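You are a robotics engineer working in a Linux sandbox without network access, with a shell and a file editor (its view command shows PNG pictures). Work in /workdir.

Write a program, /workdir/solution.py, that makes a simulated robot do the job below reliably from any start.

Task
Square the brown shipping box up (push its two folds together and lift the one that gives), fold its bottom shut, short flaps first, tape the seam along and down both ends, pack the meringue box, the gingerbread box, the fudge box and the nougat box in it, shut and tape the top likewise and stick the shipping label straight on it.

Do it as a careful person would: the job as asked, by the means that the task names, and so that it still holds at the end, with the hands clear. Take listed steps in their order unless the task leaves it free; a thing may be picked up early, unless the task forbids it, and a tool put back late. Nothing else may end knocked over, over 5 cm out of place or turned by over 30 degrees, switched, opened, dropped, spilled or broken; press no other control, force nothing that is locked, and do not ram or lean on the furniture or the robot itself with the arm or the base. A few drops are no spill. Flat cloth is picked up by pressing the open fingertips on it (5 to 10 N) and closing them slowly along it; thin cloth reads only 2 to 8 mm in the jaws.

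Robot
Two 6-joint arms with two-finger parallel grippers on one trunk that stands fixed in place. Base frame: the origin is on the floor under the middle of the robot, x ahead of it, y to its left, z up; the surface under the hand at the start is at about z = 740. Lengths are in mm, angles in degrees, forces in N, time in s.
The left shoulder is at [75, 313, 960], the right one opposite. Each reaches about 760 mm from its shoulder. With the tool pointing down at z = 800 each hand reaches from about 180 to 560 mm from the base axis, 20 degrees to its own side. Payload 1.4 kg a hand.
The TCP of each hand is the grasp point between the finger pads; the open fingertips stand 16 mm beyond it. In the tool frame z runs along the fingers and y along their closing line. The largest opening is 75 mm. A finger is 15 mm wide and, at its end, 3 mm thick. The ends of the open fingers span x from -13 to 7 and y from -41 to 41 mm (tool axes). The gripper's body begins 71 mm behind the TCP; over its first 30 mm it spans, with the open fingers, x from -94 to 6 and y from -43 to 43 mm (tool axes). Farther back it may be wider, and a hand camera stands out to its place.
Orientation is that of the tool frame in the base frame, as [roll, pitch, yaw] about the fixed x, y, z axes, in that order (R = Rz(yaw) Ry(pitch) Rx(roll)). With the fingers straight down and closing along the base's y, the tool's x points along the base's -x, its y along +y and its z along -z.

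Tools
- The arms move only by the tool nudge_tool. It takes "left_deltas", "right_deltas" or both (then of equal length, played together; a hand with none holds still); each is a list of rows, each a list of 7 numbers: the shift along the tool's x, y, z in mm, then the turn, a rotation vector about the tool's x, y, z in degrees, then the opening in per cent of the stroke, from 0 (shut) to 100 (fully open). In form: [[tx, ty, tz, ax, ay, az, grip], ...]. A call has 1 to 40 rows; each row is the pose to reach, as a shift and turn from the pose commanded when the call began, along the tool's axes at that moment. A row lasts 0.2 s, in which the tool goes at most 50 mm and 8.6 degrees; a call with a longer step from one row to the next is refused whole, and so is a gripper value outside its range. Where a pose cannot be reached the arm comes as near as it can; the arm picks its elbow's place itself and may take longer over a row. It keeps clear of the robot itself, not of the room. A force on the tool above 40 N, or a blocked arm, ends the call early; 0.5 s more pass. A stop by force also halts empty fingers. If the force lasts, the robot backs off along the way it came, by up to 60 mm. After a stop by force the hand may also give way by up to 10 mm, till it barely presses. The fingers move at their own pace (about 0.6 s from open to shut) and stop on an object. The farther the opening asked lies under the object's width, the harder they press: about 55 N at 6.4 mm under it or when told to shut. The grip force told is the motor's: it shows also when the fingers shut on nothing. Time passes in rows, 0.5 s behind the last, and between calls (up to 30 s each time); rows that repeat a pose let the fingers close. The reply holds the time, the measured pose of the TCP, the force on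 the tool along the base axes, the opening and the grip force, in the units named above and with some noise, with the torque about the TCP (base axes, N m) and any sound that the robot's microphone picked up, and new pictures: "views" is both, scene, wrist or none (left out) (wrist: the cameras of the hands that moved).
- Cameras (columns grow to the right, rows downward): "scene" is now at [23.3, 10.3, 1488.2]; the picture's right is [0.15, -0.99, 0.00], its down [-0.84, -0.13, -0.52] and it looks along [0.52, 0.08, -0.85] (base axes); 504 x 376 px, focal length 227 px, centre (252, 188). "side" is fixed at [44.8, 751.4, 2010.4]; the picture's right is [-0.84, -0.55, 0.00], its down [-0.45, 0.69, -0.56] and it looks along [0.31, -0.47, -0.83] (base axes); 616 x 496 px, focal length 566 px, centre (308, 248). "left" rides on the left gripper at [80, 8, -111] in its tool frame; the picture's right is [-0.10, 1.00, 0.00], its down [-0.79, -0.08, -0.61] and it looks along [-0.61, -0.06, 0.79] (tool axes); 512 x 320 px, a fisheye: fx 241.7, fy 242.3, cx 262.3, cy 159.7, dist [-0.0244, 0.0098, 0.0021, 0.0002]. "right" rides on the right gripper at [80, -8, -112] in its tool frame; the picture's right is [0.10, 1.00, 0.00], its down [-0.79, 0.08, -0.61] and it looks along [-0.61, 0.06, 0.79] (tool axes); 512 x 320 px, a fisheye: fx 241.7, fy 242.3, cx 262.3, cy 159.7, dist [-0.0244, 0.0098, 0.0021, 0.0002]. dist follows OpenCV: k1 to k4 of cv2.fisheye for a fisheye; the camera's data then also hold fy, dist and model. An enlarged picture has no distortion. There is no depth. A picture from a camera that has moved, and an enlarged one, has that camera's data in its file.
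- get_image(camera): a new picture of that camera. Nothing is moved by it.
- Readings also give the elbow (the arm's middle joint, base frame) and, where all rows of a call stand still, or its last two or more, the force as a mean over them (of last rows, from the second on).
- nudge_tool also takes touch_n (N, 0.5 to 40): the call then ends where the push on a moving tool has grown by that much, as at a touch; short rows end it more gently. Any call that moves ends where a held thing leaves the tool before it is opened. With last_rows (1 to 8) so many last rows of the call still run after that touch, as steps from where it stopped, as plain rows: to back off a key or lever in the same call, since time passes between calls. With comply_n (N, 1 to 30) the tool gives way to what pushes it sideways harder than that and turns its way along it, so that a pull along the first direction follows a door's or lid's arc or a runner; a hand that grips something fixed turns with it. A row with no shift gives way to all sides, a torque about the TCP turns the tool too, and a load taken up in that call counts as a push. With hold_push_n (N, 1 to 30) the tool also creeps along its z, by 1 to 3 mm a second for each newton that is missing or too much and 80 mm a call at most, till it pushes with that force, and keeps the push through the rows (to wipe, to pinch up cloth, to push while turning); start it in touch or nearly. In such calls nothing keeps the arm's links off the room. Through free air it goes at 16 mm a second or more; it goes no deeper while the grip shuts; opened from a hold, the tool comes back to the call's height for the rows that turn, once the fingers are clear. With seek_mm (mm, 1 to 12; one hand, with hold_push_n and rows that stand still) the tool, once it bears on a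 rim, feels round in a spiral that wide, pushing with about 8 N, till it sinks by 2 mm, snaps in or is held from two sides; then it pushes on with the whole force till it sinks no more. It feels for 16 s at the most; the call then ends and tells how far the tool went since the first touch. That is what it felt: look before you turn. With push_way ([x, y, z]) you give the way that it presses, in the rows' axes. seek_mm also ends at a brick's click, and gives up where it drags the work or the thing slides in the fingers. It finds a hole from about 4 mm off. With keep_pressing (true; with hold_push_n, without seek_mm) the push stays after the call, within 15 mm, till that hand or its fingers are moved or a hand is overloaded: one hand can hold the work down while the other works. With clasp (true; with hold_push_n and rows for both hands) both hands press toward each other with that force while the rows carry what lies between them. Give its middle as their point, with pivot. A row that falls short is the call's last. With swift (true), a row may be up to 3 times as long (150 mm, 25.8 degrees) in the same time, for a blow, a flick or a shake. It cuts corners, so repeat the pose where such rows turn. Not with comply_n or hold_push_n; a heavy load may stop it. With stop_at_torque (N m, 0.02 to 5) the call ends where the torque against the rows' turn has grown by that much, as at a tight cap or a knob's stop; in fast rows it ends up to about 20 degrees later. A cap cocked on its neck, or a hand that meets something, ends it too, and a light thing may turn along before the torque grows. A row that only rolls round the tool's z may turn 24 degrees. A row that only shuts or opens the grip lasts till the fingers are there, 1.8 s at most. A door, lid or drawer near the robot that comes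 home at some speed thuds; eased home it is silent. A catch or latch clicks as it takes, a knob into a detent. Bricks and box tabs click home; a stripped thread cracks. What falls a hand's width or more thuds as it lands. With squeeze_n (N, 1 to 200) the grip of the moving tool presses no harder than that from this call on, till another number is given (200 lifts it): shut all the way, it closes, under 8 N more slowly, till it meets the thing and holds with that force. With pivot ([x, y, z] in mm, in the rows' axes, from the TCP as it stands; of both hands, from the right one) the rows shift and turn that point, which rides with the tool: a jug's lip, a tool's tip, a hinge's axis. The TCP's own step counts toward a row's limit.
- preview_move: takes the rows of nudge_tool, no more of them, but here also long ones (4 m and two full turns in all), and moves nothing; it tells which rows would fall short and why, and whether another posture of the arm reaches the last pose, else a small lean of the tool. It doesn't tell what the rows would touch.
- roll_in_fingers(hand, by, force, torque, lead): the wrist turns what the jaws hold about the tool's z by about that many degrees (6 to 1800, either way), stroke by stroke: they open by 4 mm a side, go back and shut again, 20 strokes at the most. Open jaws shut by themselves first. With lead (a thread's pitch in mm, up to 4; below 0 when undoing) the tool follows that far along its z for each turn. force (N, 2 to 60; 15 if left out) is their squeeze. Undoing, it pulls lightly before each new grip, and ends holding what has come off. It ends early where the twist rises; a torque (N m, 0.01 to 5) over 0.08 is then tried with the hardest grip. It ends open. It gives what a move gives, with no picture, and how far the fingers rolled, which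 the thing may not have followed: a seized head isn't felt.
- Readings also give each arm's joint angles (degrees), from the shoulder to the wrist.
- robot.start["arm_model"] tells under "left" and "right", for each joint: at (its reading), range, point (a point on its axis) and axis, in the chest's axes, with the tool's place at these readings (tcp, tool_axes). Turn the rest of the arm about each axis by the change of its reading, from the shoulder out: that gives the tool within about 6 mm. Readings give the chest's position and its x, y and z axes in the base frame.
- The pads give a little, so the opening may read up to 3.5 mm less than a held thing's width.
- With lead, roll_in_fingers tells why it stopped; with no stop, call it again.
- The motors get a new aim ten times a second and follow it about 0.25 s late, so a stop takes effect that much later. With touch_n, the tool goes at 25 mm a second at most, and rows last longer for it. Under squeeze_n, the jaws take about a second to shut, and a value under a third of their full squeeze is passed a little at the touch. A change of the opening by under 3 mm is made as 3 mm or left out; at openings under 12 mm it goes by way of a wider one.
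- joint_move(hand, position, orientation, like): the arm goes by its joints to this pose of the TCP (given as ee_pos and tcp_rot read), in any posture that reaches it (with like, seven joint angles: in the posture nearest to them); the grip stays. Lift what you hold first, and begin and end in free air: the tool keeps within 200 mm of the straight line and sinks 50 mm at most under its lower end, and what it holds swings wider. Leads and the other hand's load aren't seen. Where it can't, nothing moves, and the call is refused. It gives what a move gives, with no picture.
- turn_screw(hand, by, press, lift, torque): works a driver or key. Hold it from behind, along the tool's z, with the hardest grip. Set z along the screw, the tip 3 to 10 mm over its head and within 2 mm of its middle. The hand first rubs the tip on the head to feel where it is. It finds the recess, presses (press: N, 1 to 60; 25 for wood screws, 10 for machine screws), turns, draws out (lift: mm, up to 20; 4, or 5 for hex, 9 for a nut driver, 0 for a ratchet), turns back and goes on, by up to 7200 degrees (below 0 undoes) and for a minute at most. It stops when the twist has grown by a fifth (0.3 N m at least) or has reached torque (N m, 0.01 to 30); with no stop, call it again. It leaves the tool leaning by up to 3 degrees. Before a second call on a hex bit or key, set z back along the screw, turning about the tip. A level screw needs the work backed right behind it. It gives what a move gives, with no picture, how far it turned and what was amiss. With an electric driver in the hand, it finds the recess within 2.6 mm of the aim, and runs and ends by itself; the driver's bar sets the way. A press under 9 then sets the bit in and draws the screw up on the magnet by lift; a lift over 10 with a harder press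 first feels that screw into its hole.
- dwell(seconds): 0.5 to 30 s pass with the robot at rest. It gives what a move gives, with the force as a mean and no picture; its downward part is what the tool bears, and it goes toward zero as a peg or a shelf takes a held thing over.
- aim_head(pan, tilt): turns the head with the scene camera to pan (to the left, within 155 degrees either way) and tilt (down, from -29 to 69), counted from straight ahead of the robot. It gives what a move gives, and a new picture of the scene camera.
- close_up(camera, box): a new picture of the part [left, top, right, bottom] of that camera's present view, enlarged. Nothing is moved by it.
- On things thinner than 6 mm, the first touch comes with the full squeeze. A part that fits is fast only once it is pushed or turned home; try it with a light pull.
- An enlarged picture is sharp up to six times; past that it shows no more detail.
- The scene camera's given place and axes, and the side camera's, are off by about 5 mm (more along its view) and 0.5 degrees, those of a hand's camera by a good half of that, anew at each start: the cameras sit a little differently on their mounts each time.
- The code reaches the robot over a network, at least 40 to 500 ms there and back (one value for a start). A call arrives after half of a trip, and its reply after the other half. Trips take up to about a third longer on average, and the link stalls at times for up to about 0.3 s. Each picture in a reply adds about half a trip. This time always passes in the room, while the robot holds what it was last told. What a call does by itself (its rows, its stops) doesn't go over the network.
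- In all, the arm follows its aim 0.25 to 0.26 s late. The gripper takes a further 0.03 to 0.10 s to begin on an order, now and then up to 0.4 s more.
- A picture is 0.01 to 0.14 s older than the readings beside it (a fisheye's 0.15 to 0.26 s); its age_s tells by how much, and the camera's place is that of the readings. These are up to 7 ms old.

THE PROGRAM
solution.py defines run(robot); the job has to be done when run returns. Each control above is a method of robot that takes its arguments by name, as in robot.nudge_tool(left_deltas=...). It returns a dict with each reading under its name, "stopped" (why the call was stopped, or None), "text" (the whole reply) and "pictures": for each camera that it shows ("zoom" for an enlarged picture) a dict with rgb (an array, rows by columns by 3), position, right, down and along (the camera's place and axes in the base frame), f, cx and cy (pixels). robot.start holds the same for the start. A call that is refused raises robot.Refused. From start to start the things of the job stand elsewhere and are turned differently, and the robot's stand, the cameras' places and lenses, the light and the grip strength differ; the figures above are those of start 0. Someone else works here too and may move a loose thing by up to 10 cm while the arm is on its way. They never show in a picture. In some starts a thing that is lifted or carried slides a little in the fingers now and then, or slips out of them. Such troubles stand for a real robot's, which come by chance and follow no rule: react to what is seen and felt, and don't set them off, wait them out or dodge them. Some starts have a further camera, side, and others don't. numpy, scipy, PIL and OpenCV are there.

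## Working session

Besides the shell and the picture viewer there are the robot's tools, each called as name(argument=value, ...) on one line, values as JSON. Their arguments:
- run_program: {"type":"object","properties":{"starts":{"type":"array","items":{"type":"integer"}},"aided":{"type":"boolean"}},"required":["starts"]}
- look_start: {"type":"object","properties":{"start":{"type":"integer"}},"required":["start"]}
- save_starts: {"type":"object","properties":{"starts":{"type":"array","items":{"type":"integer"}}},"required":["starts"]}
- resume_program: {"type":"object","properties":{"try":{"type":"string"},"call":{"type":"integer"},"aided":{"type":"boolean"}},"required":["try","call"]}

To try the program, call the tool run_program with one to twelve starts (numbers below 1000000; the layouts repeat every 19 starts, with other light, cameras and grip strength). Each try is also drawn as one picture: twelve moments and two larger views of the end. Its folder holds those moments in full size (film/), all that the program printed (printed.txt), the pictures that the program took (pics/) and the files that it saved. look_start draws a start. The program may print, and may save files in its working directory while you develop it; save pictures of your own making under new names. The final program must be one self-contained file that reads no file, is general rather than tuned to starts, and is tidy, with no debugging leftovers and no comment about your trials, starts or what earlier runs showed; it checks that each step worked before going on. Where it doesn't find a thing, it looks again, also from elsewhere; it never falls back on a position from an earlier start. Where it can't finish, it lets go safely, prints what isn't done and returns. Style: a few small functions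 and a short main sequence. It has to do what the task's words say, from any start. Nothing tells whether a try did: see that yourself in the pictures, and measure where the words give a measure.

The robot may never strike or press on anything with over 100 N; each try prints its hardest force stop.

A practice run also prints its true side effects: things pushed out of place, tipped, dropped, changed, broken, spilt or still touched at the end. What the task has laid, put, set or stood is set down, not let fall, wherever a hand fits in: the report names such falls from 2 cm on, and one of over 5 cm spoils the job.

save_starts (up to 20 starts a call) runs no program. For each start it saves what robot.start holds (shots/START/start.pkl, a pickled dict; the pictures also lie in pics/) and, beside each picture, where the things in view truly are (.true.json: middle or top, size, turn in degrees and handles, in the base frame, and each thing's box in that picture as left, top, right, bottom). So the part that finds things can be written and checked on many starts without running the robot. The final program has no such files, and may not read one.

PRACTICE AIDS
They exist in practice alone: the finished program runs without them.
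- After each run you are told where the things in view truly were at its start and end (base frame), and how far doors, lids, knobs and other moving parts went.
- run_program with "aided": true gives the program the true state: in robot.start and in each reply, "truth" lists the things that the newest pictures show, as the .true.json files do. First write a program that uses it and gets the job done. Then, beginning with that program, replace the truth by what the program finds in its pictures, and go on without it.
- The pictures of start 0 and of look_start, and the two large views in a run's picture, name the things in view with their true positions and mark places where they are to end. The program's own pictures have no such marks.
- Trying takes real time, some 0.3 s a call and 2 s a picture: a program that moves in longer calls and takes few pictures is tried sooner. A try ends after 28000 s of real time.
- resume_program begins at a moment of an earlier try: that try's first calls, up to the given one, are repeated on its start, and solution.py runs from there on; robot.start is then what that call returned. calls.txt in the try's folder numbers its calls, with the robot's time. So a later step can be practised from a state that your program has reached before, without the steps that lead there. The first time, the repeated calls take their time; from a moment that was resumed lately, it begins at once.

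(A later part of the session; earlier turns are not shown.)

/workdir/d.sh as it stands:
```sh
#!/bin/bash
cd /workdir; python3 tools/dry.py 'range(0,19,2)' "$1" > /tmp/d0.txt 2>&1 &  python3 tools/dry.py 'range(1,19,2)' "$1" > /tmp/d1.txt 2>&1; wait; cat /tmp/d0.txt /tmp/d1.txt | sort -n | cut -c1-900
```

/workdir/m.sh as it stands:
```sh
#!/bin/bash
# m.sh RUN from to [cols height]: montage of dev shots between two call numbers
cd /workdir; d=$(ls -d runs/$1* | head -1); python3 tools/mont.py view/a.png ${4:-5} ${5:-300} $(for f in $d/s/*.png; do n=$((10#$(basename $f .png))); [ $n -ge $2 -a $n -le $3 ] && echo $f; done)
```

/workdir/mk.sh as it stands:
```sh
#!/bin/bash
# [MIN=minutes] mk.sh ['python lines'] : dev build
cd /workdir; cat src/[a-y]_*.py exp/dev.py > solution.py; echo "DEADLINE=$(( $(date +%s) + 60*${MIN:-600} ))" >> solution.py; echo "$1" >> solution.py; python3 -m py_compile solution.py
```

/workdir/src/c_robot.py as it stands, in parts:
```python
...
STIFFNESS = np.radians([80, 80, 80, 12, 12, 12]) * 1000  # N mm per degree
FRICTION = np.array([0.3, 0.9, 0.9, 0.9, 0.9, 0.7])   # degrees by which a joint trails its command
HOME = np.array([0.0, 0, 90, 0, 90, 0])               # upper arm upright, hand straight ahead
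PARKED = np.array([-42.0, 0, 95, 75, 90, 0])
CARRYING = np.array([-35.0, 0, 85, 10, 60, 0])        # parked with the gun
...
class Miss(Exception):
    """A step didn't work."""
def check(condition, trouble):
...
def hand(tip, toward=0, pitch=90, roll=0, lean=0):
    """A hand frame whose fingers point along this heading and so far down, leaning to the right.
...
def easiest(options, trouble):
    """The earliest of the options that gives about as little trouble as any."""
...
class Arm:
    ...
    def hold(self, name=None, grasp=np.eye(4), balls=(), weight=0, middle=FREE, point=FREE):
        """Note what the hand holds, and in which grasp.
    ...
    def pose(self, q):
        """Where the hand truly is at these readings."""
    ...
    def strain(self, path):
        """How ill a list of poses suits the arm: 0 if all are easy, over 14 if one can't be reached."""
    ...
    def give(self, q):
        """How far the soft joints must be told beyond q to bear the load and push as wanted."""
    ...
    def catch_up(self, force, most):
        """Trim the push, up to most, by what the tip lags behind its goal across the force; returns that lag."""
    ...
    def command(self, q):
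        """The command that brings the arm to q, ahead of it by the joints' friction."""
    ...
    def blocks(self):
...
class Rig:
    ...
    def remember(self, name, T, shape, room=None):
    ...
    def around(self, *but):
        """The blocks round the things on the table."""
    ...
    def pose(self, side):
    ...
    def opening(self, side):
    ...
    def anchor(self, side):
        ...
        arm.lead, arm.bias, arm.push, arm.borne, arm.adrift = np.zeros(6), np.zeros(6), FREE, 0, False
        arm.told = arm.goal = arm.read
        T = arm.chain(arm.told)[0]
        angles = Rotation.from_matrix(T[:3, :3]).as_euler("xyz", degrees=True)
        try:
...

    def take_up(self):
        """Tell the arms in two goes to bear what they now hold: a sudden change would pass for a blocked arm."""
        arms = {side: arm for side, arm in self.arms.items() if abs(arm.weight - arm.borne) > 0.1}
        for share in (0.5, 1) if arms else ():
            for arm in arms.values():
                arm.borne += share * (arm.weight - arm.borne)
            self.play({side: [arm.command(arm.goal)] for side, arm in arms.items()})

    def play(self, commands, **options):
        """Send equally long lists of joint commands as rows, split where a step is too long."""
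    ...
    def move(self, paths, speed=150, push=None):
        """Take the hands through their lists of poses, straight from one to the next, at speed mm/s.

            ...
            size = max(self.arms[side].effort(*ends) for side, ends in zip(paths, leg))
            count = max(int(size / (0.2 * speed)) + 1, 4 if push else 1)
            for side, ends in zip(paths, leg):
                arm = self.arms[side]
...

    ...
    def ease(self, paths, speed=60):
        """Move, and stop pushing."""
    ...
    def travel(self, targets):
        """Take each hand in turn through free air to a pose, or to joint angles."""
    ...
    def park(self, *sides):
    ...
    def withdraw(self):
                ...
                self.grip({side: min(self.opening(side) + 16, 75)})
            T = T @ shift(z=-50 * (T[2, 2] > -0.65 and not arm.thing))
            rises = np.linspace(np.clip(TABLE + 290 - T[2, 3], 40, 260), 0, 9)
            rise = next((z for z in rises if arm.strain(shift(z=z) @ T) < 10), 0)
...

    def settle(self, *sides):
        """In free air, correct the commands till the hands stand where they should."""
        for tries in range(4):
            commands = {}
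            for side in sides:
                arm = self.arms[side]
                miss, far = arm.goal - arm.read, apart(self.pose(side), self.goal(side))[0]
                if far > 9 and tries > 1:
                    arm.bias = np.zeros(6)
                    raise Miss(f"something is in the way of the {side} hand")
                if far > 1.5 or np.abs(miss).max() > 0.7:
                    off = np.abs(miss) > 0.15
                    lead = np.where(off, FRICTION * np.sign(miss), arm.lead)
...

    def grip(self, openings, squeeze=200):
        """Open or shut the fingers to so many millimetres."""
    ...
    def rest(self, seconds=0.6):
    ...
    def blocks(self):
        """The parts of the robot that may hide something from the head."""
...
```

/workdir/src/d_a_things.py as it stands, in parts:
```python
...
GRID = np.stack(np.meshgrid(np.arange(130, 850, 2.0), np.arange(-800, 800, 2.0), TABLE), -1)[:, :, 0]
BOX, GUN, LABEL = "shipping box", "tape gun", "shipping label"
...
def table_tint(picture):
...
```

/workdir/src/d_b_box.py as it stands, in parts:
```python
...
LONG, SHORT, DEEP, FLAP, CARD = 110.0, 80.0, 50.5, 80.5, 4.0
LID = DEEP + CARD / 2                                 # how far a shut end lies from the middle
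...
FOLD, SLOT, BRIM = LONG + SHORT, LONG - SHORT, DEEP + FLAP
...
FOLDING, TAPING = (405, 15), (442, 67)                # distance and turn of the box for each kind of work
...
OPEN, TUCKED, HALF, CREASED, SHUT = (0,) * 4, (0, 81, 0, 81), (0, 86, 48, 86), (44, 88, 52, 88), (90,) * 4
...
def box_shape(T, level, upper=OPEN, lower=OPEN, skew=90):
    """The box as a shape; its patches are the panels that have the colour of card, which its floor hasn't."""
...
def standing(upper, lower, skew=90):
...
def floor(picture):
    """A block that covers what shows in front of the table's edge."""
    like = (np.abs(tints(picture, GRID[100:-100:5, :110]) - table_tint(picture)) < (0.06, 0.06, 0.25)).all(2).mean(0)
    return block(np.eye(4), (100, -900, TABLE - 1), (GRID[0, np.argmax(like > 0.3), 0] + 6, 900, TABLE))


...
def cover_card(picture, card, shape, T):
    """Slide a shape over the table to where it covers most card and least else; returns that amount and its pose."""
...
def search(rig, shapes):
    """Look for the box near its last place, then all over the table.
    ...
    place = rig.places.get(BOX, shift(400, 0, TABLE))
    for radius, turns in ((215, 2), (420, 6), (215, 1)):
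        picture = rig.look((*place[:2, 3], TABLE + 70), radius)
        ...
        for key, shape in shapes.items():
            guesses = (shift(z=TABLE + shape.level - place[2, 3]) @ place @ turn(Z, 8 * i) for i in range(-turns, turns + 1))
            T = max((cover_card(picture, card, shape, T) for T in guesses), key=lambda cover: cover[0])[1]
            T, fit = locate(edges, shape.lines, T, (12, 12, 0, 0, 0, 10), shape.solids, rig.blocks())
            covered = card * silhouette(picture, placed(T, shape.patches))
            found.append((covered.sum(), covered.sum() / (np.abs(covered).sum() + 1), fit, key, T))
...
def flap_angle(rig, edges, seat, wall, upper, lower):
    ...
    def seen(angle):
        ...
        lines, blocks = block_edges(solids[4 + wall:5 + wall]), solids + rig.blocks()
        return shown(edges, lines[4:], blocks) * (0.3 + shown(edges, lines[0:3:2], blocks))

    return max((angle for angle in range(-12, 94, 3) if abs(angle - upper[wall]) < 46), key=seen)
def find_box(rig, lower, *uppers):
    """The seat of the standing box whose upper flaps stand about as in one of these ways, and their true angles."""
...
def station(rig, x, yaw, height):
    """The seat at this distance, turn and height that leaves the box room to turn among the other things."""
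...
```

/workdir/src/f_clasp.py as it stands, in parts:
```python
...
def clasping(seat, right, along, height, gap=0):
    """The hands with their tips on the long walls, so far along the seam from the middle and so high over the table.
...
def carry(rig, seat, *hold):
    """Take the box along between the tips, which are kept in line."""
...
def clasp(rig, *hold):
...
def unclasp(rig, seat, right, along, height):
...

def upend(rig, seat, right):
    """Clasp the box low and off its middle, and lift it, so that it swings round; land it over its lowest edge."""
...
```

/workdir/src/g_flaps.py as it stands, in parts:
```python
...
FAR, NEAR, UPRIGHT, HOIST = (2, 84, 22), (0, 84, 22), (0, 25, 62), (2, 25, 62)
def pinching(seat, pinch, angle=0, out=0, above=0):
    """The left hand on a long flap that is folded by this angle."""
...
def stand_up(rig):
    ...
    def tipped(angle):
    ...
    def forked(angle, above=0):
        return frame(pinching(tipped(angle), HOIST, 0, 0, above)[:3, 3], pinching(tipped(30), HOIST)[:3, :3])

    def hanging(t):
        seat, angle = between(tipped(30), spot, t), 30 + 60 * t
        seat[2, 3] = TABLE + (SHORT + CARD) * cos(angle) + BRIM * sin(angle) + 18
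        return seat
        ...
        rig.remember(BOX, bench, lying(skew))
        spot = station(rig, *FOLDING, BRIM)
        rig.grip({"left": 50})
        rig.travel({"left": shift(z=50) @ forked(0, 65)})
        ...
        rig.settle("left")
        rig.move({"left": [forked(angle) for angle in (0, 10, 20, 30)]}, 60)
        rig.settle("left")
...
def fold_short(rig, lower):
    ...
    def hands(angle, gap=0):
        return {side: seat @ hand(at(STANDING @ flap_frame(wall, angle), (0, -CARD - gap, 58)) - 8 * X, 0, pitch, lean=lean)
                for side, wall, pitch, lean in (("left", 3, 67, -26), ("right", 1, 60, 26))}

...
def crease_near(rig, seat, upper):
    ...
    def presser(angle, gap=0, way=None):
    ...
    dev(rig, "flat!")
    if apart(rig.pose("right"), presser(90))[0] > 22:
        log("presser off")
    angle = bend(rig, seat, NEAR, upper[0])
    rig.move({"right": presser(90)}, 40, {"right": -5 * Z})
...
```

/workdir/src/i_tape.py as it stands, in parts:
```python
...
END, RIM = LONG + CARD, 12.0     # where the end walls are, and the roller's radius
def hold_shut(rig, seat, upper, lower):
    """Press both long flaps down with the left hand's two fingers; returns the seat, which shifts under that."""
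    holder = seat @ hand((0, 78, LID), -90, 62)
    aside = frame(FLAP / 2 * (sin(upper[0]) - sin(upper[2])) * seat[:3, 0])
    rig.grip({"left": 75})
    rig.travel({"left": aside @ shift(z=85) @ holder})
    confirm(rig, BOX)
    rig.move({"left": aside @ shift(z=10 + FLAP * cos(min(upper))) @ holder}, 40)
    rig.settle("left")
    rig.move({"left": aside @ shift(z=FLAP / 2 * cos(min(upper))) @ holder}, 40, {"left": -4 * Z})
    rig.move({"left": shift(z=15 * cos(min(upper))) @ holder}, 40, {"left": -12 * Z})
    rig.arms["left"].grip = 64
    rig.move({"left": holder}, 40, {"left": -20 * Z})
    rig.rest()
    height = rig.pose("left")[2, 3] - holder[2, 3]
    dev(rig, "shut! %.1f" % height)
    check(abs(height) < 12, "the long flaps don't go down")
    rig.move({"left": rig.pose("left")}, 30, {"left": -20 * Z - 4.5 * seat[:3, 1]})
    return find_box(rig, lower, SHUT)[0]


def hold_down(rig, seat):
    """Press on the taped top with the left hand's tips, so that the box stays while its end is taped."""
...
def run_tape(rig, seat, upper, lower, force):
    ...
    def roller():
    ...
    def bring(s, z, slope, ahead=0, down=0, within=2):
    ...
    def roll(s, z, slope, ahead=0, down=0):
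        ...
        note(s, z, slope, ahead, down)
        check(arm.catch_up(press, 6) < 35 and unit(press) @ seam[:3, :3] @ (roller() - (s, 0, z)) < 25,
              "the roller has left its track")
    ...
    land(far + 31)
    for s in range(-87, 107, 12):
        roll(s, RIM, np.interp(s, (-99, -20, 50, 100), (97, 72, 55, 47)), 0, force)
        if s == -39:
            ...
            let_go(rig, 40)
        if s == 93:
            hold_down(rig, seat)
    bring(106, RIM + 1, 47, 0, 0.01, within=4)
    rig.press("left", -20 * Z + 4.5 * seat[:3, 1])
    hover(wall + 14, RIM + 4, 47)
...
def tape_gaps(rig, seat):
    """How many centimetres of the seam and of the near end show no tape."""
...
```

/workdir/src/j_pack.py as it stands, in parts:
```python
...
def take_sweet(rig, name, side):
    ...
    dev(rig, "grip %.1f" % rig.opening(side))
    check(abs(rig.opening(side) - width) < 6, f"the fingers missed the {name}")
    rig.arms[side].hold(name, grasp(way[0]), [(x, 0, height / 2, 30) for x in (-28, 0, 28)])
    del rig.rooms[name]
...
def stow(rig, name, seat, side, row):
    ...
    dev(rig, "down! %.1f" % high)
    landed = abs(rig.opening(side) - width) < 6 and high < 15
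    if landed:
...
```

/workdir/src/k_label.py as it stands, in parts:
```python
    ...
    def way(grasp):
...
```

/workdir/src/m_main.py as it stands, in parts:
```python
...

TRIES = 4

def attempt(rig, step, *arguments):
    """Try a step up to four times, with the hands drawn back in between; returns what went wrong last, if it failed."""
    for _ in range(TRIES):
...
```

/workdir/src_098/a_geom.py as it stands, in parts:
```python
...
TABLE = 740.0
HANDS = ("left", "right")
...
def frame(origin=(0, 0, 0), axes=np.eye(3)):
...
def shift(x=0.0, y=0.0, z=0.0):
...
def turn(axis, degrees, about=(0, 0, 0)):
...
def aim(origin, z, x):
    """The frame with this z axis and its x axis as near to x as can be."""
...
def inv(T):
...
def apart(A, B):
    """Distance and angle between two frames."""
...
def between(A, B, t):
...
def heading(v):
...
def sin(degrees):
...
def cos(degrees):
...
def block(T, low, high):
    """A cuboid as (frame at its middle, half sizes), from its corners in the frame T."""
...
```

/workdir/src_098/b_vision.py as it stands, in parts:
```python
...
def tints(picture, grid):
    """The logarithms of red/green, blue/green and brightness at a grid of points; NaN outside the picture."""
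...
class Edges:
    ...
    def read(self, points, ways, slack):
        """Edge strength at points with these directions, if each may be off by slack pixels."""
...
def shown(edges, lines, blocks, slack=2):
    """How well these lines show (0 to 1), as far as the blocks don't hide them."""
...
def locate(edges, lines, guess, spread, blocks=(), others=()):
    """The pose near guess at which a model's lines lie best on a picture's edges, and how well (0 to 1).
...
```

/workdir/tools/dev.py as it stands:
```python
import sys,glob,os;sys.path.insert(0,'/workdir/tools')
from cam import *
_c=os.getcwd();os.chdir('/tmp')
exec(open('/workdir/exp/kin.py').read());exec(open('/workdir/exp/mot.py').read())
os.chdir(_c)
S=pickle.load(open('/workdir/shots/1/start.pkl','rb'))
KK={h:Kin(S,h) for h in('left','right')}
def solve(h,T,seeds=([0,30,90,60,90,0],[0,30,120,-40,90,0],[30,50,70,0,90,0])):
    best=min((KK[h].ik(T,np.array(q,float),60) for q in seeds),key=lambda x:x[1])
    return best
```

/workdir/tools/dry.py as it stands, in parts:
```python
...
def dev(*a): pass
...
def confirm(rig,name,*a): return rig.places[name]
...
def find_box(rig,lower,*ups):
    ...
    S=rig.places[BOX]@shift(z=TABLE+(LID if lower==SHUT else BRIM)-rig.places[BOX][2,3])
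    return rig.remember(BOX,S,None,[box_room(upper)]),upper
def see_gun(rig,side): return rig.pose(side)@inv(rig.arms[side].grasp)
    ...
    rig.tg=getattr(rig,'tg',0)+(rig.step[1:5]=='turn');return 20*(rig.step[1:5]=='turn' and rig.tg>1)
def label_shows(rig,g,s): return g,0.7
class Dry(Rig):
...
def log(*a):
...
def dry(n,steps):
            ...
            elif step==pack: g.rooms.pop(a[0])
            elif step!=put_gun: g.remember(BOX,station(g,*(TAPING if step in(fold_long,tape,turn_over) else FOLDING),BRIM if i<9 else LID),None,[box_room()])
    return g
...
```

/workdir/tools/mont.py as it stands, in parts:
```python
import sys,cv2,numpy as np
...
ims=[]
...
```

```bash
cd /workdir; sed -i 's/hand_balls(0)\[\[[0-9,]*\]\]/hand_balls(0)[[1,2,3,4,5,6,7,8,9,11,12,13,14,15,16,17,18,19,20,23]]/' /tmp/s7.py; python3 /tmp/s7.py
```

```text
left 58 55 26 -8 [44. 25.  9.  7.  2. -4. -2.] wall 0 strain 0
left 58 55 34 8 [45. 29. 21. 10.  6. 11. 18.] wall -6 strain 0
left 58 60 26 -8 [49. 31. 17. 15. 10.  4.  9.] wall 3 strain 0
left 58 60 30 -8 [51. 31. 20. 15. 10. 10. 10.] wall 0 strain 0
left 58 60 34 -8 [51. 31. 23. 14. 10. 10. 10.] wall -3 strain 0
left 58 60 34 8 [49. 26. 22. 11.  7. 11. 20.] wall -3 strain 0
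left 58 67 26 -8 [54. 40. 29. 24. 11.  4. 12.] wall 6 strain 0
left 58 67 30 -8 [55. 40. 30. 22. 11. 10. 19.] wall 3 strain 0
left 58 67 34 -8 [56. 39. 30. 22. 14. 18. 22.] wall 0 strain 0
left 58 67 34 8 [57. 26. 14. 14.  8. 13. 15.] wall 0 strain 0
left 58 73 26 -8 [58. 41. 25. 18. 13.  5. 13.] wall 7 strain 0
left 58 73 30 -8 [59. 41. 24. 18. 13. 11. 17.] wall 4 strain 0
left 58 73 34 -8 [60. 40. 23. 19. 16. 17. 19.] wall 1 strain 0
left 52 55 30 8 [42. 29. 22. 12.  6.  9. 17.] wall 1 strain 0
left 52 55 34 8 [44. 29. 22. 13. 12. 15. 18.] wall -2 strain 0
left 52 60 26 -8 [46. 31. 21. 16. 11.  9. 10.] wall 5 strain 0
left 52 60 30 -8 [47. 31. 24. 15. 10. 10. 10.] wall 2 strain 0
left 52 60 30 8 [45. 26. 23. 13.  7. 10. 17.] wall 2 strain 0
left 52 60 34 -8 [49. 31. 23. 14. 10. 10. 10.] wall -2 strain 0
left 52 60 34 8 [47. 26. 23. 15. 12. 16. 23.] wall -2 strain 0
left 52 67 26 -8 [54. 39. 31. 25. 14.  9. 16.] wall 5 strain 0
left 52 67 26 8 [50. 26. 15. 14.  6.  4. 12.] wall 5 strain 0
left 52 67 30 -8 [55. 39. 30. 24. 16. 16. 22.] wall 2 strain 0
left 52 67 30 8 [52. 25. 14. 14.  9. 11. 15.] wall 2 strain 0
left 52 67 34 -8 [56. 39. 30. 25. 20. 22. 22.] wall -2 strain 0
left 52 67 34 8 [54. 25. 14. 14. 13. 14. 16.] wall -2 strain 0
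left 52 73 26 -8 [58. 39. 25. 19. 17. 11. 17.] wall 5 strain 0
left 52 73 30 -8 [58. 39. 24. 20. 17. 17. 18.] wall 2 strain 0
left 52 73 34 -8 [59. 39. 24. 19. 17. 18. 21.] wall -1 strain 0
right 58 55 26 -8 [44. 25.  9.  7.  2. -4. -2.] wall 0 strain 0
right 58 55 34 8 [45. 29. 21. 10.  6. 11. 18.] wall -6 strain 0
right 58 60 26 -8 [49. 31. 17. 15. 10.  4.  9.] wall 3 strain 0
right 58 60 30 -8 [51. 31. 20. 15. 10. 10. 10.] wall 0 strain 0
right 58 60 34 -8 [51. 31. 23. 14. 10. 10. 10.] wall -3 strain 0
right 58 60 34 8 [49. 26. 22. 11.  7. 11. 20.] wall -3 strain 0
right 58 67 26 -8 [54. 40. 29. 24. 11.  4. 12.] wall 6 strain 0
right 58 67 30 -8 [55. 40. 30. 22. 11. 10. 19.] wall 3 strain 0
right 58 67 34 -8 [56. 39. 30. 22. 14. 18. 22.] wall 0 strain 0
right 58 67 34 8 [57. 26. 14. 14.  8. 13. 15.] wall 0 strain 0
right 58 73 26 -8 [58. 41. 25. 18. 13.  5. 13.] wall 7 strain 0
right 58 73 30 -8 [59. 41. 24. 18. 13. 11. 17.] wall 4 strain 0
right 58 73 34 -8 [60. 40. 23. 19. 16. 17. 19.] wall 1 strain 0
right 52 55 30 8 [42. 29. 22. 12.  6.  9. 17.] wall 1 strain 0
right 52 55 34 8 [44. 29. 22. 13. 12. 15. 18.] wall -2 strain 0
right 52 60 26 -8 [46. 31. 21. 16. 11.  9. 10.] wall 5 strain 0
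right 52 60 30 -8 [47. 31. 24. 15. 10. 10. 10.] wall 2 strain 0
right 52 60 30 8 [45. 26. 23. 13.  7. 10. 17.] wall 2 strain 0
right 52 60 34 -8 [49. 31. 23. 14. 10. 10. 10.] wall -2 strain 0
right 52 60 34 8 [47. 26. 23. 15. 12. 16. 23.] wall -2 strain 0
right 52 67 26 -8 [54. 39. 31. 25. 14.  9. 16.] wall 5 strain 0
right 52 67 26 8 [50. 26. 15. 14.  6.  4. 12.] wall 5 strain 0
right 52 67 30 -8 [55. 39. 30. 24. 16. 16. 22.] wall 2 strain 0
right 52 67 30 8 [52. 25. 14. 14.  9. 11. 15.] wall 2 strain 0
right 52 67 34 -8 [56. 39. 30. 25. 20. 22. 22.] wall -2 strain 0
right 52 67 34 8 [54. 25. 14. 14. 13. 14. 16.] wall -2 strain 0
right 52 73 26 -8 [58. 39. 25. 19. 17. 11. 17.] wall 5 strain 0
right 52 73 30 -8 [58. 39. 24. 20. 17. 17. 18.] wall 2 strain 0
right 52 73 34 -8 [59. 39. 24. 19. 17. 18. 21.] wall -1 strain 0
```

```bash
cd /workdir; cp -r src /tmp/src_runA; python3 - <<'E'
exec(open('/workdir/tools/sub.py').read())
# ---- robot
sub('src/c_robot.py','''FRICTION = np.array([0.3, 0.9, 0.9, 0.9, 0.9, 0.7])   # degrees by which a joint trails its command
''','''FRICTION = np.array([0.3, 0.9, 0.9, 0.9, 0.9, 0.7])   # degrees by which a joint trails its command
STUCK = np.array([2.5, 3.6, 3.3, 5.5, 5.5, 5.5])      # and by which it does so only when the arm is held back
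''',
'''        """Tell the arms in two goes to bear what they now hold: a sudden change would pass for a blocked arm."""
        arms = {side: arm for side, arm in self.arms.items() if abs(arm.weight - arm.borne) > 0.1}
        for share in (0.5, 1) if arms else ():
            for arm in arms.values():
                arm.borne += share * (arm.weight - arm.borne)
            self.play({side: [arm.command(arm.goal)] for side, arm in arms.items()})
''','''        """Tell the arms bit by bit to bear what they now hold: a sudden change would pass for a blocked arm."""
        arms = {side: arm for side, arm in self.arms.items() if abs(arm.weight - arm.borne) > 0.1}
        for share in (0.5, 1) if arms else ():
            for arm in arms.values():
                arm.borne += share * (arm.weight - arm.borne)
            self.play({side: np.linspace(arm.told, arm.command(arm.goal), 6)[1:] for side, arm in arms.items()})
''',
'''            count = max(int(size / (0.2 * speed)) + 1, 4 if push else 1)
''','''            changes = [max(np.linalg.norm(force - self.arms[side].push) / 1.2, 3) for side, force in (push or {}).items()]
            count = int(max([size / (0.2 * speed)] + changes)) + 1
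''',
'''            arm.goal = arm.read
            self.ease({side: self.pose(side)})
''','''            if arm.push.any():
                arm.goal = arm.read
                self.ease({side: self.pose(side)})
''',
'''            T = T @ shift(z=-50 * (T[2, 2] > -0.65 and not arm.thing))
''','''            backs = (T @ shift(z=z) for z in (-50, -25) if T[2, 2] > -0.65 and not arm.thing)
            T = next((back for back in backs if arm.strain(back) < 14), T)
''',
'''        for tries in range(4):
            commands = {}
''','''        for tries in range(7):
            commands = {}
''',
'''                if far > 9 and tries > 1:
                    arm.bias = np.zeros(6)
                    raise Miss(f"something is in the way of the {side} hand")
                if far > 1.5 or np.abs(miss).max() > 0.7:
''','''                stuck = (np.abs(arm.told - arm.read - arm.give(arm.goal)) > STUCK).any()
                if tries and far > 6: log("settle", side, tries, round(far), miss, arm.told - arm.read - arm.give(arm.goal))
                if tries and stuck and far > 6 or tries == 6 and far > 16:
                    arm.bias = np.zeros(6)
                    raise Miss(f"something is in the way of the {side} hand")
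                if far > 5 or tries < 4 and (far > 1.5 or np.abs(miss).max() > 0.7):
                    miss = np.clip(miss, -STUCK / 2, STUCK / 2)
''')
# ---- box
sub('src/d_b_box.py','''    like = (np.abs(tints(picture, GRID[100:-100:5, :110]) - table_tint(picture)) < (0.06, 0.06, 0.25)).all(2).mean(0)
    return block(np.eye(4), (100, -900, TABLE - 1), (GRID[0, np.argmax(like > 0.3), 0] + 6, 900, TABLE))
''','''    light = tints(picture, GRID[150:-150:5, :106])[..., 2]
    steps = np.flatnonzero(np.nanmedian(light[:, 6:] - light[:, :-6], 0) > 0.15)
    return block(np.eye(4), (100, -900, TABLE - 1), (GRID[0, max(steps, default=25) + 3, 0], 900, TABLE))
''',
'''    for radius, turns in ((215, 2), (420, 6), (215, 1)):''','''    for radius, turns in ((215, 2), (420, 8), (215, 1)):''',
'''            guesses = (shift(z=TABLE + shape.level - place[2, 3]) @ place @ turn(Z, 8 * i) for i in range(-turns, turns + 1))
            T = max((cover_card(picture, card, shape, T) for T in guesses), key=lambda cover: cover[0])[1]
            T, fit = locate(edges, shape.lines, T, (12, 12, 0, 0, 0, 10), shape.solids, rig.blocks())
''','''            last = shift(z=TABLE + shape.level - place[2, 3]) @ place
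            covers = (cover_card(picture, card, shape, last @ turn(Z, 8 * i)) for i in range(-turns, turns + 1))
            T = max(covers, key=lambda cover: cover[0])[1]
            T, fit = max((locate(edges, shape.lines, guess, (12, 12, 0, 0, 0, 10), shape.solids, rig.blocks())
                          for guess in [T] + [last] * int(apart(T, last)[0] > 12)), key=lambda found: found[1])
''',
'''        return shown(edges, lines[4:], blocks) * (0.3 + shown(edges, lines[0:3:2], blocks))
''','''        likely = 1 - abs(angle - upper[wall]) / 90
        return likely * shown(edges, lines[4:], blocks) * (0.3 + shown(edges, lines[0:3:2], blocks))
''')
# ---- flaps
sub('src/g_flaps.py','''pinching(tipped(30), HOIST)[:3, :3])''','''pinching(tipped(tilt), HOIST)[:3, :3])''',
'''        seat, angle = between(tipped(30), spot, t), 30 + 60 * t
''','''        seat, angle = between(tipped(tilt), spot, t), tilt + (90 - tilt) * t
''',
'''        spot = station(rig, *FOLDING, BRIM)
''','''        spot, tilt = station(rig, *FOLDING, BRIM), np.interp(bench[0, 3], (450, 480), (30, 17))
''',
'''for angle in (0, 10, 20, 30)]}''','''for angle in np.linspace(0, tilt, 4)]}''',
'''(0, -CARD - gap, 58)) - 8 * X''','''(0, -CARD - gap, 53)) - 8 * X''',
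'''(("left", 3, 67, -26), ("right", 1, 60, 26))''','''(("left", 3, 67, -29), ("right", 1, 60, 29))''',
'''    if apart(rig.pose("right"), presser(90))[0] > 22:
        log("presser off")
''','''    check(apart(rig.pose("right"), presser(90))[0] < 22, "the right hand isn't on the far long flap")
''')
# ---- tape
sub('src/i_tape.py','''    holder = seat @ hand((0, 78, LID), -90, 62)
    aside = frame(FLAP / 2 * (sin(upper[0]) - sin(upper[2])) * seat[:3, 0])
    rig.grip({"left": 75})
    rig.travel({"left": aside @ shift(z=85) @ holder})
    confirm(rig, BOX)
    rig.move({"left": aside @ shift(z=10 + FLAP * cos(min(upper))) @ holder}, 40)
    rig.settle("left")
    rig.move({"left": aside @ shift(z=FLAP / 2 * cos(min(upper))) @ holder}, 40, {"left": -4 * Z})
    rig.move({"left": shift(z=15 * cos(min(upper))) @ holder}, 40, {"left": -12 * Z})
    rig.arms["left"].grip = 64
    rig.move({"left": holder}, 40, {"left": -20 * Z})
    rig.rest()
    height = rig.pose("left")[2, 3] - holder[2, 3]
    dev(rig, "shut! %.1f" % height)
    check(abs(height) < 12, "the long flaps don't go down")
    rig.move({"left": rig.pose("left")}, 30, {"left": -20 * Z - 4.5 * seat[:3, 1]})
    return find_box(rig, lower, SHUT)[0]
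''','''    def holder(height, part=1):
        return seat @ shift(part * aside, 78, LID + height) @ turn(Y, part * lean) @ hand((0, 0, 0), -90, 62)

    aside = FLAP / 2 * (sin(upper[0]) - sin(upper[2]))
    near, far = ((SHORT - 37 + way * aside) * cos(angle) / sin(angle) for way, angle in ((1, upper[0]), (-1, upper[2])))
    lean, top = heading((75, near - far)) + 2, FLAP * cos(min(upper))
    rig.grip({"left": 75})
    rig.travel({"left": holder(85)})
    confirm(rig, BOX)
    rig.move({"left": holder(10 + top)}, 40)
    rig.settle("left")
    rig.move({"left": holder(top / 2)}, 40, {"left": -4 * Z})
    rig.move({"left": holder(top / 5, 0.3)}, 40, {"left": -12 * Z})
    rig.arms["left"].grip = 64
    rig.move({"left": holder(0, 0)}, 40, {"left": -20 * Z})
    rig.rest()
    height = rig.pose("left")[2, 3] - seat[2, 3] - LID
    dev(rig, "shut! %.1f" % height)
    check(abs(height) < 12, "the long flaps don't go down")
    rig.move({"left": rig.pose("left")}, 30, {"left": -20 * Z - 4.5 * seat[:3, 1]})
    seat = find_box(rig, lower, SHUT)[0]
    check(abs((inv(seat) @ rig.pose("left"))[0, 3]) < 21, "a finger has missed its flap")
    return seat
''',
'''arm.catch_up(press, 6) < 35''','''arm.catch_up(press, 8) < 35''',
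'''    for s in range(-87, 107, 12):
''','''    for s in range(-87, 107, 12):
''',
'''        if s == 93:
            hold_down(rig, seat)
    bring(106, RIM + 1, 47, 0, 0.01, within=4)
''','''        if roller()[0] > 86:
            break
    hold_down(rig, seat)
    s += min(105 - roller()[0], 15)
    roll(s, RIM, 47, 0, force)
    bring(s, RIM + 1, 47, 0, 0.01, within=4)
''')
sub('src/j_pack.py','''    check(abs(rig.opening(side) - width) < 6, f"the fingers missed the {name}")
''','''    check(-6 < rig.opening(side) - width < 6 + abs(way[1]) / 3, f"the fingers missed the {name}")
''',
'''    landed = abs(rig.opening(side) - width) < 6 and high < 15''','''    landed = abs(rig.opening(side) - width) < 8 and high < 15''')
sub('src/m_main.py','TRIES = 4','TRIES = 6','up to four times','up to six times')
s=open('src/f_clasp.py').read()
s=s[:s.index('def upend')]+'''def fetch(rig, seat, spot, right, along):
    """Clasp the box above its weight and carry it to a spot; returns its seat there."""
    spot = shift(z=seat[2, 3] - spot[2, 3]) @ spot
    clasp(rig, seat, right, along, 162)
    for part in (0, 0.5, 1):
        carry(rig, between(seat, spot, part), right, along, 168)
    unclasp(rig, spot, right, along, 162)
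    rig.remember(BOX, spot, rig.shapes[BOX])
    return confirm(rig, BOX)


def tumble(rig, seat, right, along, height, reach):
    """Clasp the box behind its weight and lift it, so that it swings a quarter turn over its edge so far ahead."""
    top = np.hypot(reach, height) + 8
    clasp(rig, seat, right, along, height)
    for ahead, z in ((0, height + 20), (0, top - 18), (0, top), (25, top - 14), (42, reach + 10)):
        carry(rig, seat, right, along + ahead, z)
    unclasp(rig, seat, right, along + 45, reach)
    rig.move(clasping(seat, right, along + 45, 160, 35), 100)


def turning_place(rig):
    """Where the box is best turned over, and how the right hand holds it there."""
    def trouble(place):
        holds = [clasping(*place, *hold) for hold in ((-50, 110, 0), (-50, 110, 14), (-45, 206, 0), (0, 110, 14), (0, 160, 0))]
        return sum(rig.trouble(side, [hold[side] for hold in holds], rig.around(BOX), 0) for side in HANDS)

    ways = ((410, 80, (30, 112)), (400, 90, (-22, 63)), (385, 90, (-22, 63)))
    return easiest([(shift(x, y, TABLE + BRIM) @ turn(Z, yaw), right)
                    for y in (-5, 15, -35, 35) for x, yaw, right in ways], trouble)


def how_turned(rig):
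    """By how many quarter turns the box with the taped bottom has been turned over; also returns its seat."""
    shapes = standing(SHUT, OPEN), box_shape(aim((0, 0, 0), -Y, Z), LONG + CARD, SHUT, OPEN)
    turns, seat, _ = search(rig, dict(enumerate(shapes)))
    rig.remember(BOX, seat, shapes[turns])
    return turns or 2 * (tape_gaps(rig, seat) > 12), seat


def turn_over(rig):
    """Carry the box to where the hands have room, and turn it end over end onto its taped bottom."""
    turns, seat = how_turned(rig)
    if turns < 2:
        spot, right = turning_place(rig)
        log("turning", spot[:2, 3], right)
        rig.grip(dict.fromkeys(HANDS, 0))
        rig.travel(clasping(seat, right, 0, 215, 35))
        seat = fetch(rig, confirm(rig, BOX), spot, right, -12 * turns)
        if not turns:
            tumble(rig, seat, right, -45, 118, 45 + LONG + CARD)
            turns, seat = how_turned(rig)
            check(turns == 1, "the box doesn't swing onto its end")
        tumble(rig, seat, right, -62, 114, 62 + LID)
        rig.park()
        check(how_turned(rig)[0] == 2, "the box doesn't swing onto its bottom")
    find_box(rig, SHUT, OPEN)
'''
open('src/f_clasp.py','w').write(s)
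s=open('tools/dry.py').read()
s=s.replace("def label_shows","def how_turned(rig):\n    rig.ht=getattr(rig,'ht',-1)+1\n    if rig.ht==1: rig.places[BOX]=rig.places[BOX]@shift(y=-13)\n    return rig.ht,rig.places[BOX]\ndef label_shows")
open('tools/dry.py','w').write(s)
E
cat tools/v.py | head; ./mk.sh; time E=8 ./d.sh 'range(3,10)'
```

```text
import glob,pickle,sys,time,json,os
for f in sorted(glob.glob('/workdir/src/[a-y]_*.py')): exec(compile(open(f).read(),f,'exec'))
np.set_printoptions(precision=1,suppress=True,linewidth=200)
def loadpic(f):
    p=json.load(open(f[:-4]+'.json'));p={k:(np.array(v) if isinstance(v,list) else v) for k,v in p.items()};p['rgb']=cv2.imread(f)[:,:,::-1].copy();return p
def draw(p,lines,T=np.eye(4),blocks=(),im=None,k=1,col=(0,255,0)):
    if im is None: im=cv2.resize(p['rgb'][:,:,::-1],None,fx=k,fy=k,interpolation=cv2.INTER_CUBIC)
    P,_=dotted(lines,4);P=at(T,P);P=P[~hidden(p,P,[(T@B,h) for B,h in blocks])]
    for u in (project(p,P)+.5)*k-.5:
        if 0<=u[0]<im.shape[1]-1 and 0<=u[1]<im.shape[0]-1: im[int(u[1]+.5),int(u[0]+.5)]=col
                                                                                         ^^^^^^^^^^^^
                                                                                         ^^^^^^^^^^^^
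                   ~~~~^^^^^^
                   ~~~~^^^^^^
    g=dry(n,eval(sys.argv[2]) if len(sys.argv)>2 else range(30))
    g=dry(n,eval(sys.argv[2]) if len(sys.argv)>2 else range(30))
    if i in steps: step(g,*a)
    if i in steps: step(g,*a)
    rig.remember(BOX, spot, rig.shapes[BOX])
    rig.remember(BOX, spot, rig.shapes[BOX])
    seat = fetch(rig, confirm(rig, BOX), spot, right, -12 * turns)
    seat = fetch(rig, confirm(rig, BOX), spot, right, -12 * turns)
    self.places[name], self.shapes[name], self.rooms[name] = T, shape, placed(T, room or shape.solids)
    self.places[name], self.shapes[name], self.rooms[name] = T, shape, placed(T, room or shape.solids)
    ~~~~~~~~~~~~^^^^^^^^^^^^^^^^^^^^^^^^^^^^
    ~~~~~~~~~~~~^^^^^^^^^^^^^^^^^^^^^^^^^^^^
  File "/workdir/src/c_robot.py", line 228, in remember
  File "/workdir/src/c_robot.py", line 228, in remember
  File "/workdir/src/f_clasp.py", line 41, in fetch
  File "/workdir/src/f_clasp.py", line 41, in fetch
  File "/workdir/src/f_clasp.py", line 82, in turn_over
  File "/workdir/src/f_clasp.py", line 82, in turn_over
  File "/workdir/tools/dry.py", line 86, in dry
  File "/workdir/tools/dry.py", line 86, in dry
  File "/workdir/tools/dry.py", line 94, in <module>
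  File "/workdir/tools/dry.py", line 94, in <module>
AttributeError: 'NoneType' object has no attribute 'solids'
AttributeError: 'NoneType' object has no attribute 'solids'
Traceback (most recent call last):
Traceback (most recent call last):
real	0m9.142s
user	0m16.703s
sys	0m0.382s
```

```bash
cd /workdir; sed -i 's/return rig.remember(BOX,S,None,\[box_room(upper)\]),upper/return rig.remember(BOX,S,standing(upper,lower),[box_room(upper)]),upper/; s/BRIM if i<9 else LID),None,/BRIM if i<9 else LID),standing(OPEN,OPEN),/' tools/dry.py;  time E=8 ./d.sh 'range(3,10)'
```

```text
0 7tape r-easel -32 lift_gun:64; 8put_gu r-easel -34 put_gun:92 ['0 2 0 0 0', '[470.  53.] 0.0 54 2', '0 2 0 0 0', '0 2 0 0 0']
1  ['0 6 0 0 0', '[455.  76.] 0.0 30 6', '0 6 0 0 0', '0 6 0 0 0']
2 3square r-tap 5 prise:123 ['3square  16', '0 16 0 0 0', '[455.  43.] 0.0 138 16', '0 16 0 0 0', '3square [25, 92, 16] 13']
3  ['0 0 0 0 0', '[470.  -1.] 0.0 19 0', '0 0 0 0 0', '0 0 0 0 0']
4  ['0 0 3 0 0', '[455. -50.] 0.0 114 3', '0 0 3 0 0', '0 0 3 0 0']
5  ['3square  15', '3 3 2 0 0', '[440. -47.] -8.0 156 14', '3 3 2 0 0']
6  ['3square  24', '2 0 3 7 7', '[440. -78.] -8.0 90 23', '2 0 3 7 7']
7  ['3square  10', '0 2 0 0 27', '[455.  80.] 0.0 64 10', '0 2 0 0 27']
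8 7tape r-easel -19 lift_gun:64; 8put_gu r-easel -22 put_gun:92 ['0 0 0 0 0', '[455. -97.] 0.0 52 0', '0 0 0 0 0', '0 0 0 0 0']
9  ['0 0 0 0 0', '[455.  77.] 0.0 77 0', '0 0 0 0 0', '0 0 0 0 0']
10  ['0 3 0 0 0', '[455.  42.] 0.0 190 3', '0 3 0 0 0', '0 3 0 0 0']
11  ['0 0 0 0 0', '[455.  62.] 0.0 39 0', '0 0 0 0 0', '0 0 0 0 0']
12  ['0 0 0 0 0', '[455. -40.] 0.0 30 0', '0 0 0 0 0', '0 0 0 0 0']
13  ['3square  19', '0 9 0 0 32', '[455.  -4.] 0.0 153 18', '0 9 0 0 32']
14  ['1 0 0 0 0', '[455.   3.] -8.0 16 1', '1 0 0 0 0', '1 0 0 0 0']
15 3square l-gin 6 erect:167 ['3square  10', '0 0 9 0 0', '[455.  62.] 0.0 38 9', '0 0 9 0 0']
16  ['0 0 0 0 0', '[455. -55.] 0.0 26 0', '0 0 0 0 0', '0 0 0 0 0']
17 7tape r-easel -66 lift_gun:64; 8put_gu r-easel -69 put_gun:92 ['0 2 0 2 6', '[470. -22.] 0.0 23 6', '0 2 0 2 6', '0 2 0 0 0']
18  ['0 3 0 0 0', '[455.  38.] 0.0 113 3', '0 3 0 0 0', '0 3 0 0 0']
real	0m58.278s
user	1m55.247s
sys	0m0.375s
```

```bash
cd /workdir; ./mk.sh 'RESUME=("098_start2",9);LAST=9;ALL={"turn_over"};TRIES=1'
```

```text
(no output)
```

resume_program(try="098_start2", call=549, aided=true)

```text
start 2: the program ran to its end; ended at 1289 s after 82 calls; force stops 0; side effects: none; picture: runs/112_start2/film.png
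truly, at the start (base frame, mm): meringue box middle [299.0, 331.0, 761.0], turned 21.0 degrees; brown shipping box inside top [312.0, 129.0, 823.0], turned -83.0 degrees; gingerbread box middle [307.0, 452.0, 757.0], turned -174.0 degrees; fudge box middle [294.0, -393.0, 755.0], turned -6.0 degrees; nougat box middle [421.0, -422.0, 754.0], turned -126.0 degrees; shipping label middle [443.0, 361.0, 815.0], turned -109.0 degrees; label feeder middle [467.0, 353.0, 777.0], turned -109.0 degrees; brown shipping box left wall middle [352.0, 164.0, 748.0], turned to 2.0 degrees (shut 90.0, open 0.0); brown shipping box left top flap middle [439.0, 174.0, 748.0], turned to 0.0 degrees (shut 90.0, open 0.0); brown shipping box left bottom flap middle [266.0, 154.0, 748.0], turned to 0.0 degrees (shut 90.0, open 0.0); red tape gun middle [415.0, -233.0, 769.0], turned -13.0 degrees; short toadstool stem middle [348.0, -620.0, 777.0], turned -90.0 degrees; brown shipping box front top flap middle [447.0, 145.0, 742.0], turned to 0.0 degrees (shut 90.0, open 0.0); brown shipping box front bottom flap middle [265.0, 124.0, 742.0], turned to 0.0 degrees (shut 90.0, open 0.0); chocolate fir middle [448.0, -620.0, 795.0], turned -90.0 degrees; tall toadstool stem middle [398.0, -670.0, 788.0], turned -90.0 degrees
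truly, at the end (base frame, mm): brown shipping box middle [420.0, -86.0, 792.0], turned -180.0 degrees; meringue box middle [299.0, 331.0, 761.0], turned 21.0 degrees; brown shipping box inside top [419.0, -4.0, 748.0], turned -180.0 degrees; gingerbread box middle [307.0, 452.0, 757.0], turned -174.0 degrees; fudge box middle [294.0, -393.0, 755.0], turned -6.0 degrees; nougat box middle [421.0, -422.0, 754.0], turned -126.0 degrees; shipping label middle [443.0, 361.0, 815.0], turned -109.0 degrees; short toadstool stem middle [348.0, -620.0, 777.0], turned -90.0 degrees; chocolate fir middle [448.0, -620.0, 795.0], turned -90.0 degrees; tall toadstool stem middle [398.0, -670.0, 788.0], turned -90.0 degrees; label feeder middle [467.0, 353.0, 777.0], turned -109.0 degrees; chocolate fir middle [448.0, -670.0, 795.0], turned -90.0 degrees; short toadstool stem middle [348.0, -720.0, 777.0], turned -90.0 degrees; cake pillar middle [498.0, -620.0, 801.0], turned -90.0 degrees; cake pillar middle [498.0, -670.0, 801.0], turned -90.0 degrees; drying block middle [423.0, -695.0, 754.0], turned -90.0 degrees
truly, parts that move: brown shipping box left wall turns from 90 (shut) to 0 (open) degrees: 2 at the start, 2 to 89 on the way, 89 at the end; brown shipping box left top flap turns from 90 (shut) to 0 (open) degrees: 0 at the start, 0 to 0 on the way, 0 at the end; brown shipping box left bottom flap turns from 90 (shut) to 0 (open) degrees: 0 at the start, 0 to 90 on the way, 89.7 at the end; brown shipping box front top flap turns from 90 (shut) to 0 (open) degrees: 0 at the start, 0 to 5.7 on the way, 1.5 at the end; brown shipping box front bottom flap turns from 90 (shut) to 0 (open) degrees: 0 at the start, 0 to 90.1 on the way, 89.9 at the end; brown shipping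 box back bottom flap turns from 90 (shut) to 0 (open) degrees: 90.3 at the start, 89.8 to 90.3 on the way, 89.8 at the end; brown shipping box back wall turns from 90 (shut) to 0 (open) degrees: 91 at the start, 91 to 91 on the way, 91 at the end; brown shipping box right bottom flap turns from 90 (shut) to 0 (open) degrees: 90 at the start, 89.7 to 90 on the way, 89.7 at the end
```

```bash
cd /workdir; cut -c1-210 runs/112*/log.txt | grep -v "^#" ; ./m.sh 112 0 9999 6 260
```

```text
== 9 turn_over call 549 t=1153 22:56 cpu 0
search 0 [441.4  -5.7 871. ] 66.8 0.46 0.9 0:1.46 1:1.21
tape [56. 57. 56. 55. 56. 56. 57. 54. 53. 55. 54. 54. 54. 54. 56. 55. 53. 54. 51. 51. 55. 24. 22. 24.]
easiest 0 [] 0.0
turning [410.  -5.] (30, 112)
confirm shipping box [0.1 0.3] 0.48 [0.2 0.1] 0.48
   box [('', {'centre': [413.0, -81.0, 871.0], 'yaw': -23.0, 'tilt': 90}), ('inside', {'top': [445.0, -5.0, 916.0], 'yaw': -23.0})] mid [439.3  -7.4 901.1]
   box [('', {'centre': [415.0, -81.0, 874.0], 'yaw': -22.0, 'tilt': 90}), ('inside', {'top': [446.0, -5.0, 918.0], 'yaw': -22.0})] mid [440.4  -7.6 904.1]
   box [('', {'centre': [419.0, -85.0, 875.0], 'yaw': -13.0, 'tilt': 89}), ('inside', {'top': [438.0, -6.0, 921.0], 'yaw': -13.0})] mid [426.4  -6.3 909.2]
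   box [('', {'centre': [410.0, -84.0, 871.0], 'yaw': -7.0, 'tilt': 86}), ('inside', {'top': [419.0, -6.0, 921.0], 'yaw': -7.0})] mid [407.9  -5.9 909.2]
   box [('', {'centre': [409.0, -84.0, 871.0], 'yaw': -8.0, 'tilt': 87}), ('inside', {'top': [420.0, -6.0, 920.0], 'yaw': -8.0})] mid [407.9  -5.8 902. ]
confirm shipping box [ 3.4 -8.6] 0.51 [ 3.5 -8.4] 0.52
   box [('', {'centre': [410.0, -82.0, 871.0], 'yaw': -8.0, 'tilt': 90}), ('inside', {'top': [421.0, -1.0, 916.0], 'yaw': -8.0})] mid [372.4   2.7 859.3]
   box [('', {'centre': [412.0, -82.0, 884.0], 'yaw': -8.0, 'tilt': 91}), ('inside', {'top': [427.0, -1.0, 927.0], 'yaw': -8.0})] mid [374.3   3.1 875.1]
   box [('', {'centre': [407.0, -83.0, 917.0], 'yaw': -11.0, 'tilt': 92}), ('inside', {'top': [445.0, -5.0, 951.0], 'yaw': -11.0})] mid [376.2   3.4 926.7]
   box [('', {'centre': [398.0, -83.0, 923.0], 'yaw': -13.0, 'tilt': 94}), ('inside', {'top': [446.0, -5.0, 943.0], 'yaw': -13.0})] mid [374.6   3.4 943.2]
   box [('', {'centre': [422.0, -85.0, 913.0], 'yaw': -14.0, 'tilt': 94}), ('inside', {'top': [472.0, -9.0, 932.0], 'yaw': -14.0})] mid [400.8   0.4 934.1]
   box [('', {'centre': [426.0, -86.0, 875.0], 'yaw': -25.0, 'tilt': 92})] mid [416.6  -3.9 906.7]
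   box [('', {'centre': [432.0, -89.0, 868.0], 'yaw': -69.0, 'tilt': 94})] mid [421.3  -5.8 897.6]
search 1 [431.6  -5.9 854. ] 84.9 0.52 0.86 1:1.51 0:1.33
   box [('', {'centre': [428.0, -85.0, 853.0], 'yaw': 85.0, 'tilt': 89})] mid [367.6   0.1 855.8]
   box [('', {'centre': [429.0, -85.0, 866.0], 'yaw': -174.0, 'tilt': 92})] mid [369.9   0.5 872.7]
   box [('', {'centre': [423.0, -86.0, 868.0], 'yaw': 176.0, 'tilt': 91})] mid [370.1   0.5 889.5]
   box [('', {'centre': [392.0, -85.0, 862.0], 'yaw': 175.0, 'tilt': 94})] mid [371.1   0.5 908.4]
   box [('', {'centre': [419.0, -88.0, 851.0], 'yaw': 176.0, 'tilt': 94})] mid [397.5  -1.9 897.2]
   box [('', {'centre': [409.0, -88.0, 814.0], 'yaw': 175.0, 'tilt': 95})] mid [410.3  -3.9 863.7]
   box [('', {'centre': [417.0, -85.0, 792.0], 'yaw': 180.0, 'tilt': 90})] mid [412.5  -4.7 856.7]
search 0 [415.9  -4.8 871. ] 89.9 0.38 0.74 0:1.38 1:1.21
tape [-1. -2. -0.  4.  4.  1.  0.  3.  1.  3.  2. -3.  2.  1.  0.  1. -1. 59. -1. -0.  0. -0.  1.  0.]
search (0, 0, 0, 0) [414.1  -4.5 792.5] 89.9 0.51 0.77 (0, 0, 0, 0):1.51
flaps (0, 0, 3, 0) [414.1  -4.6 792.5] 89.9 0.54
```

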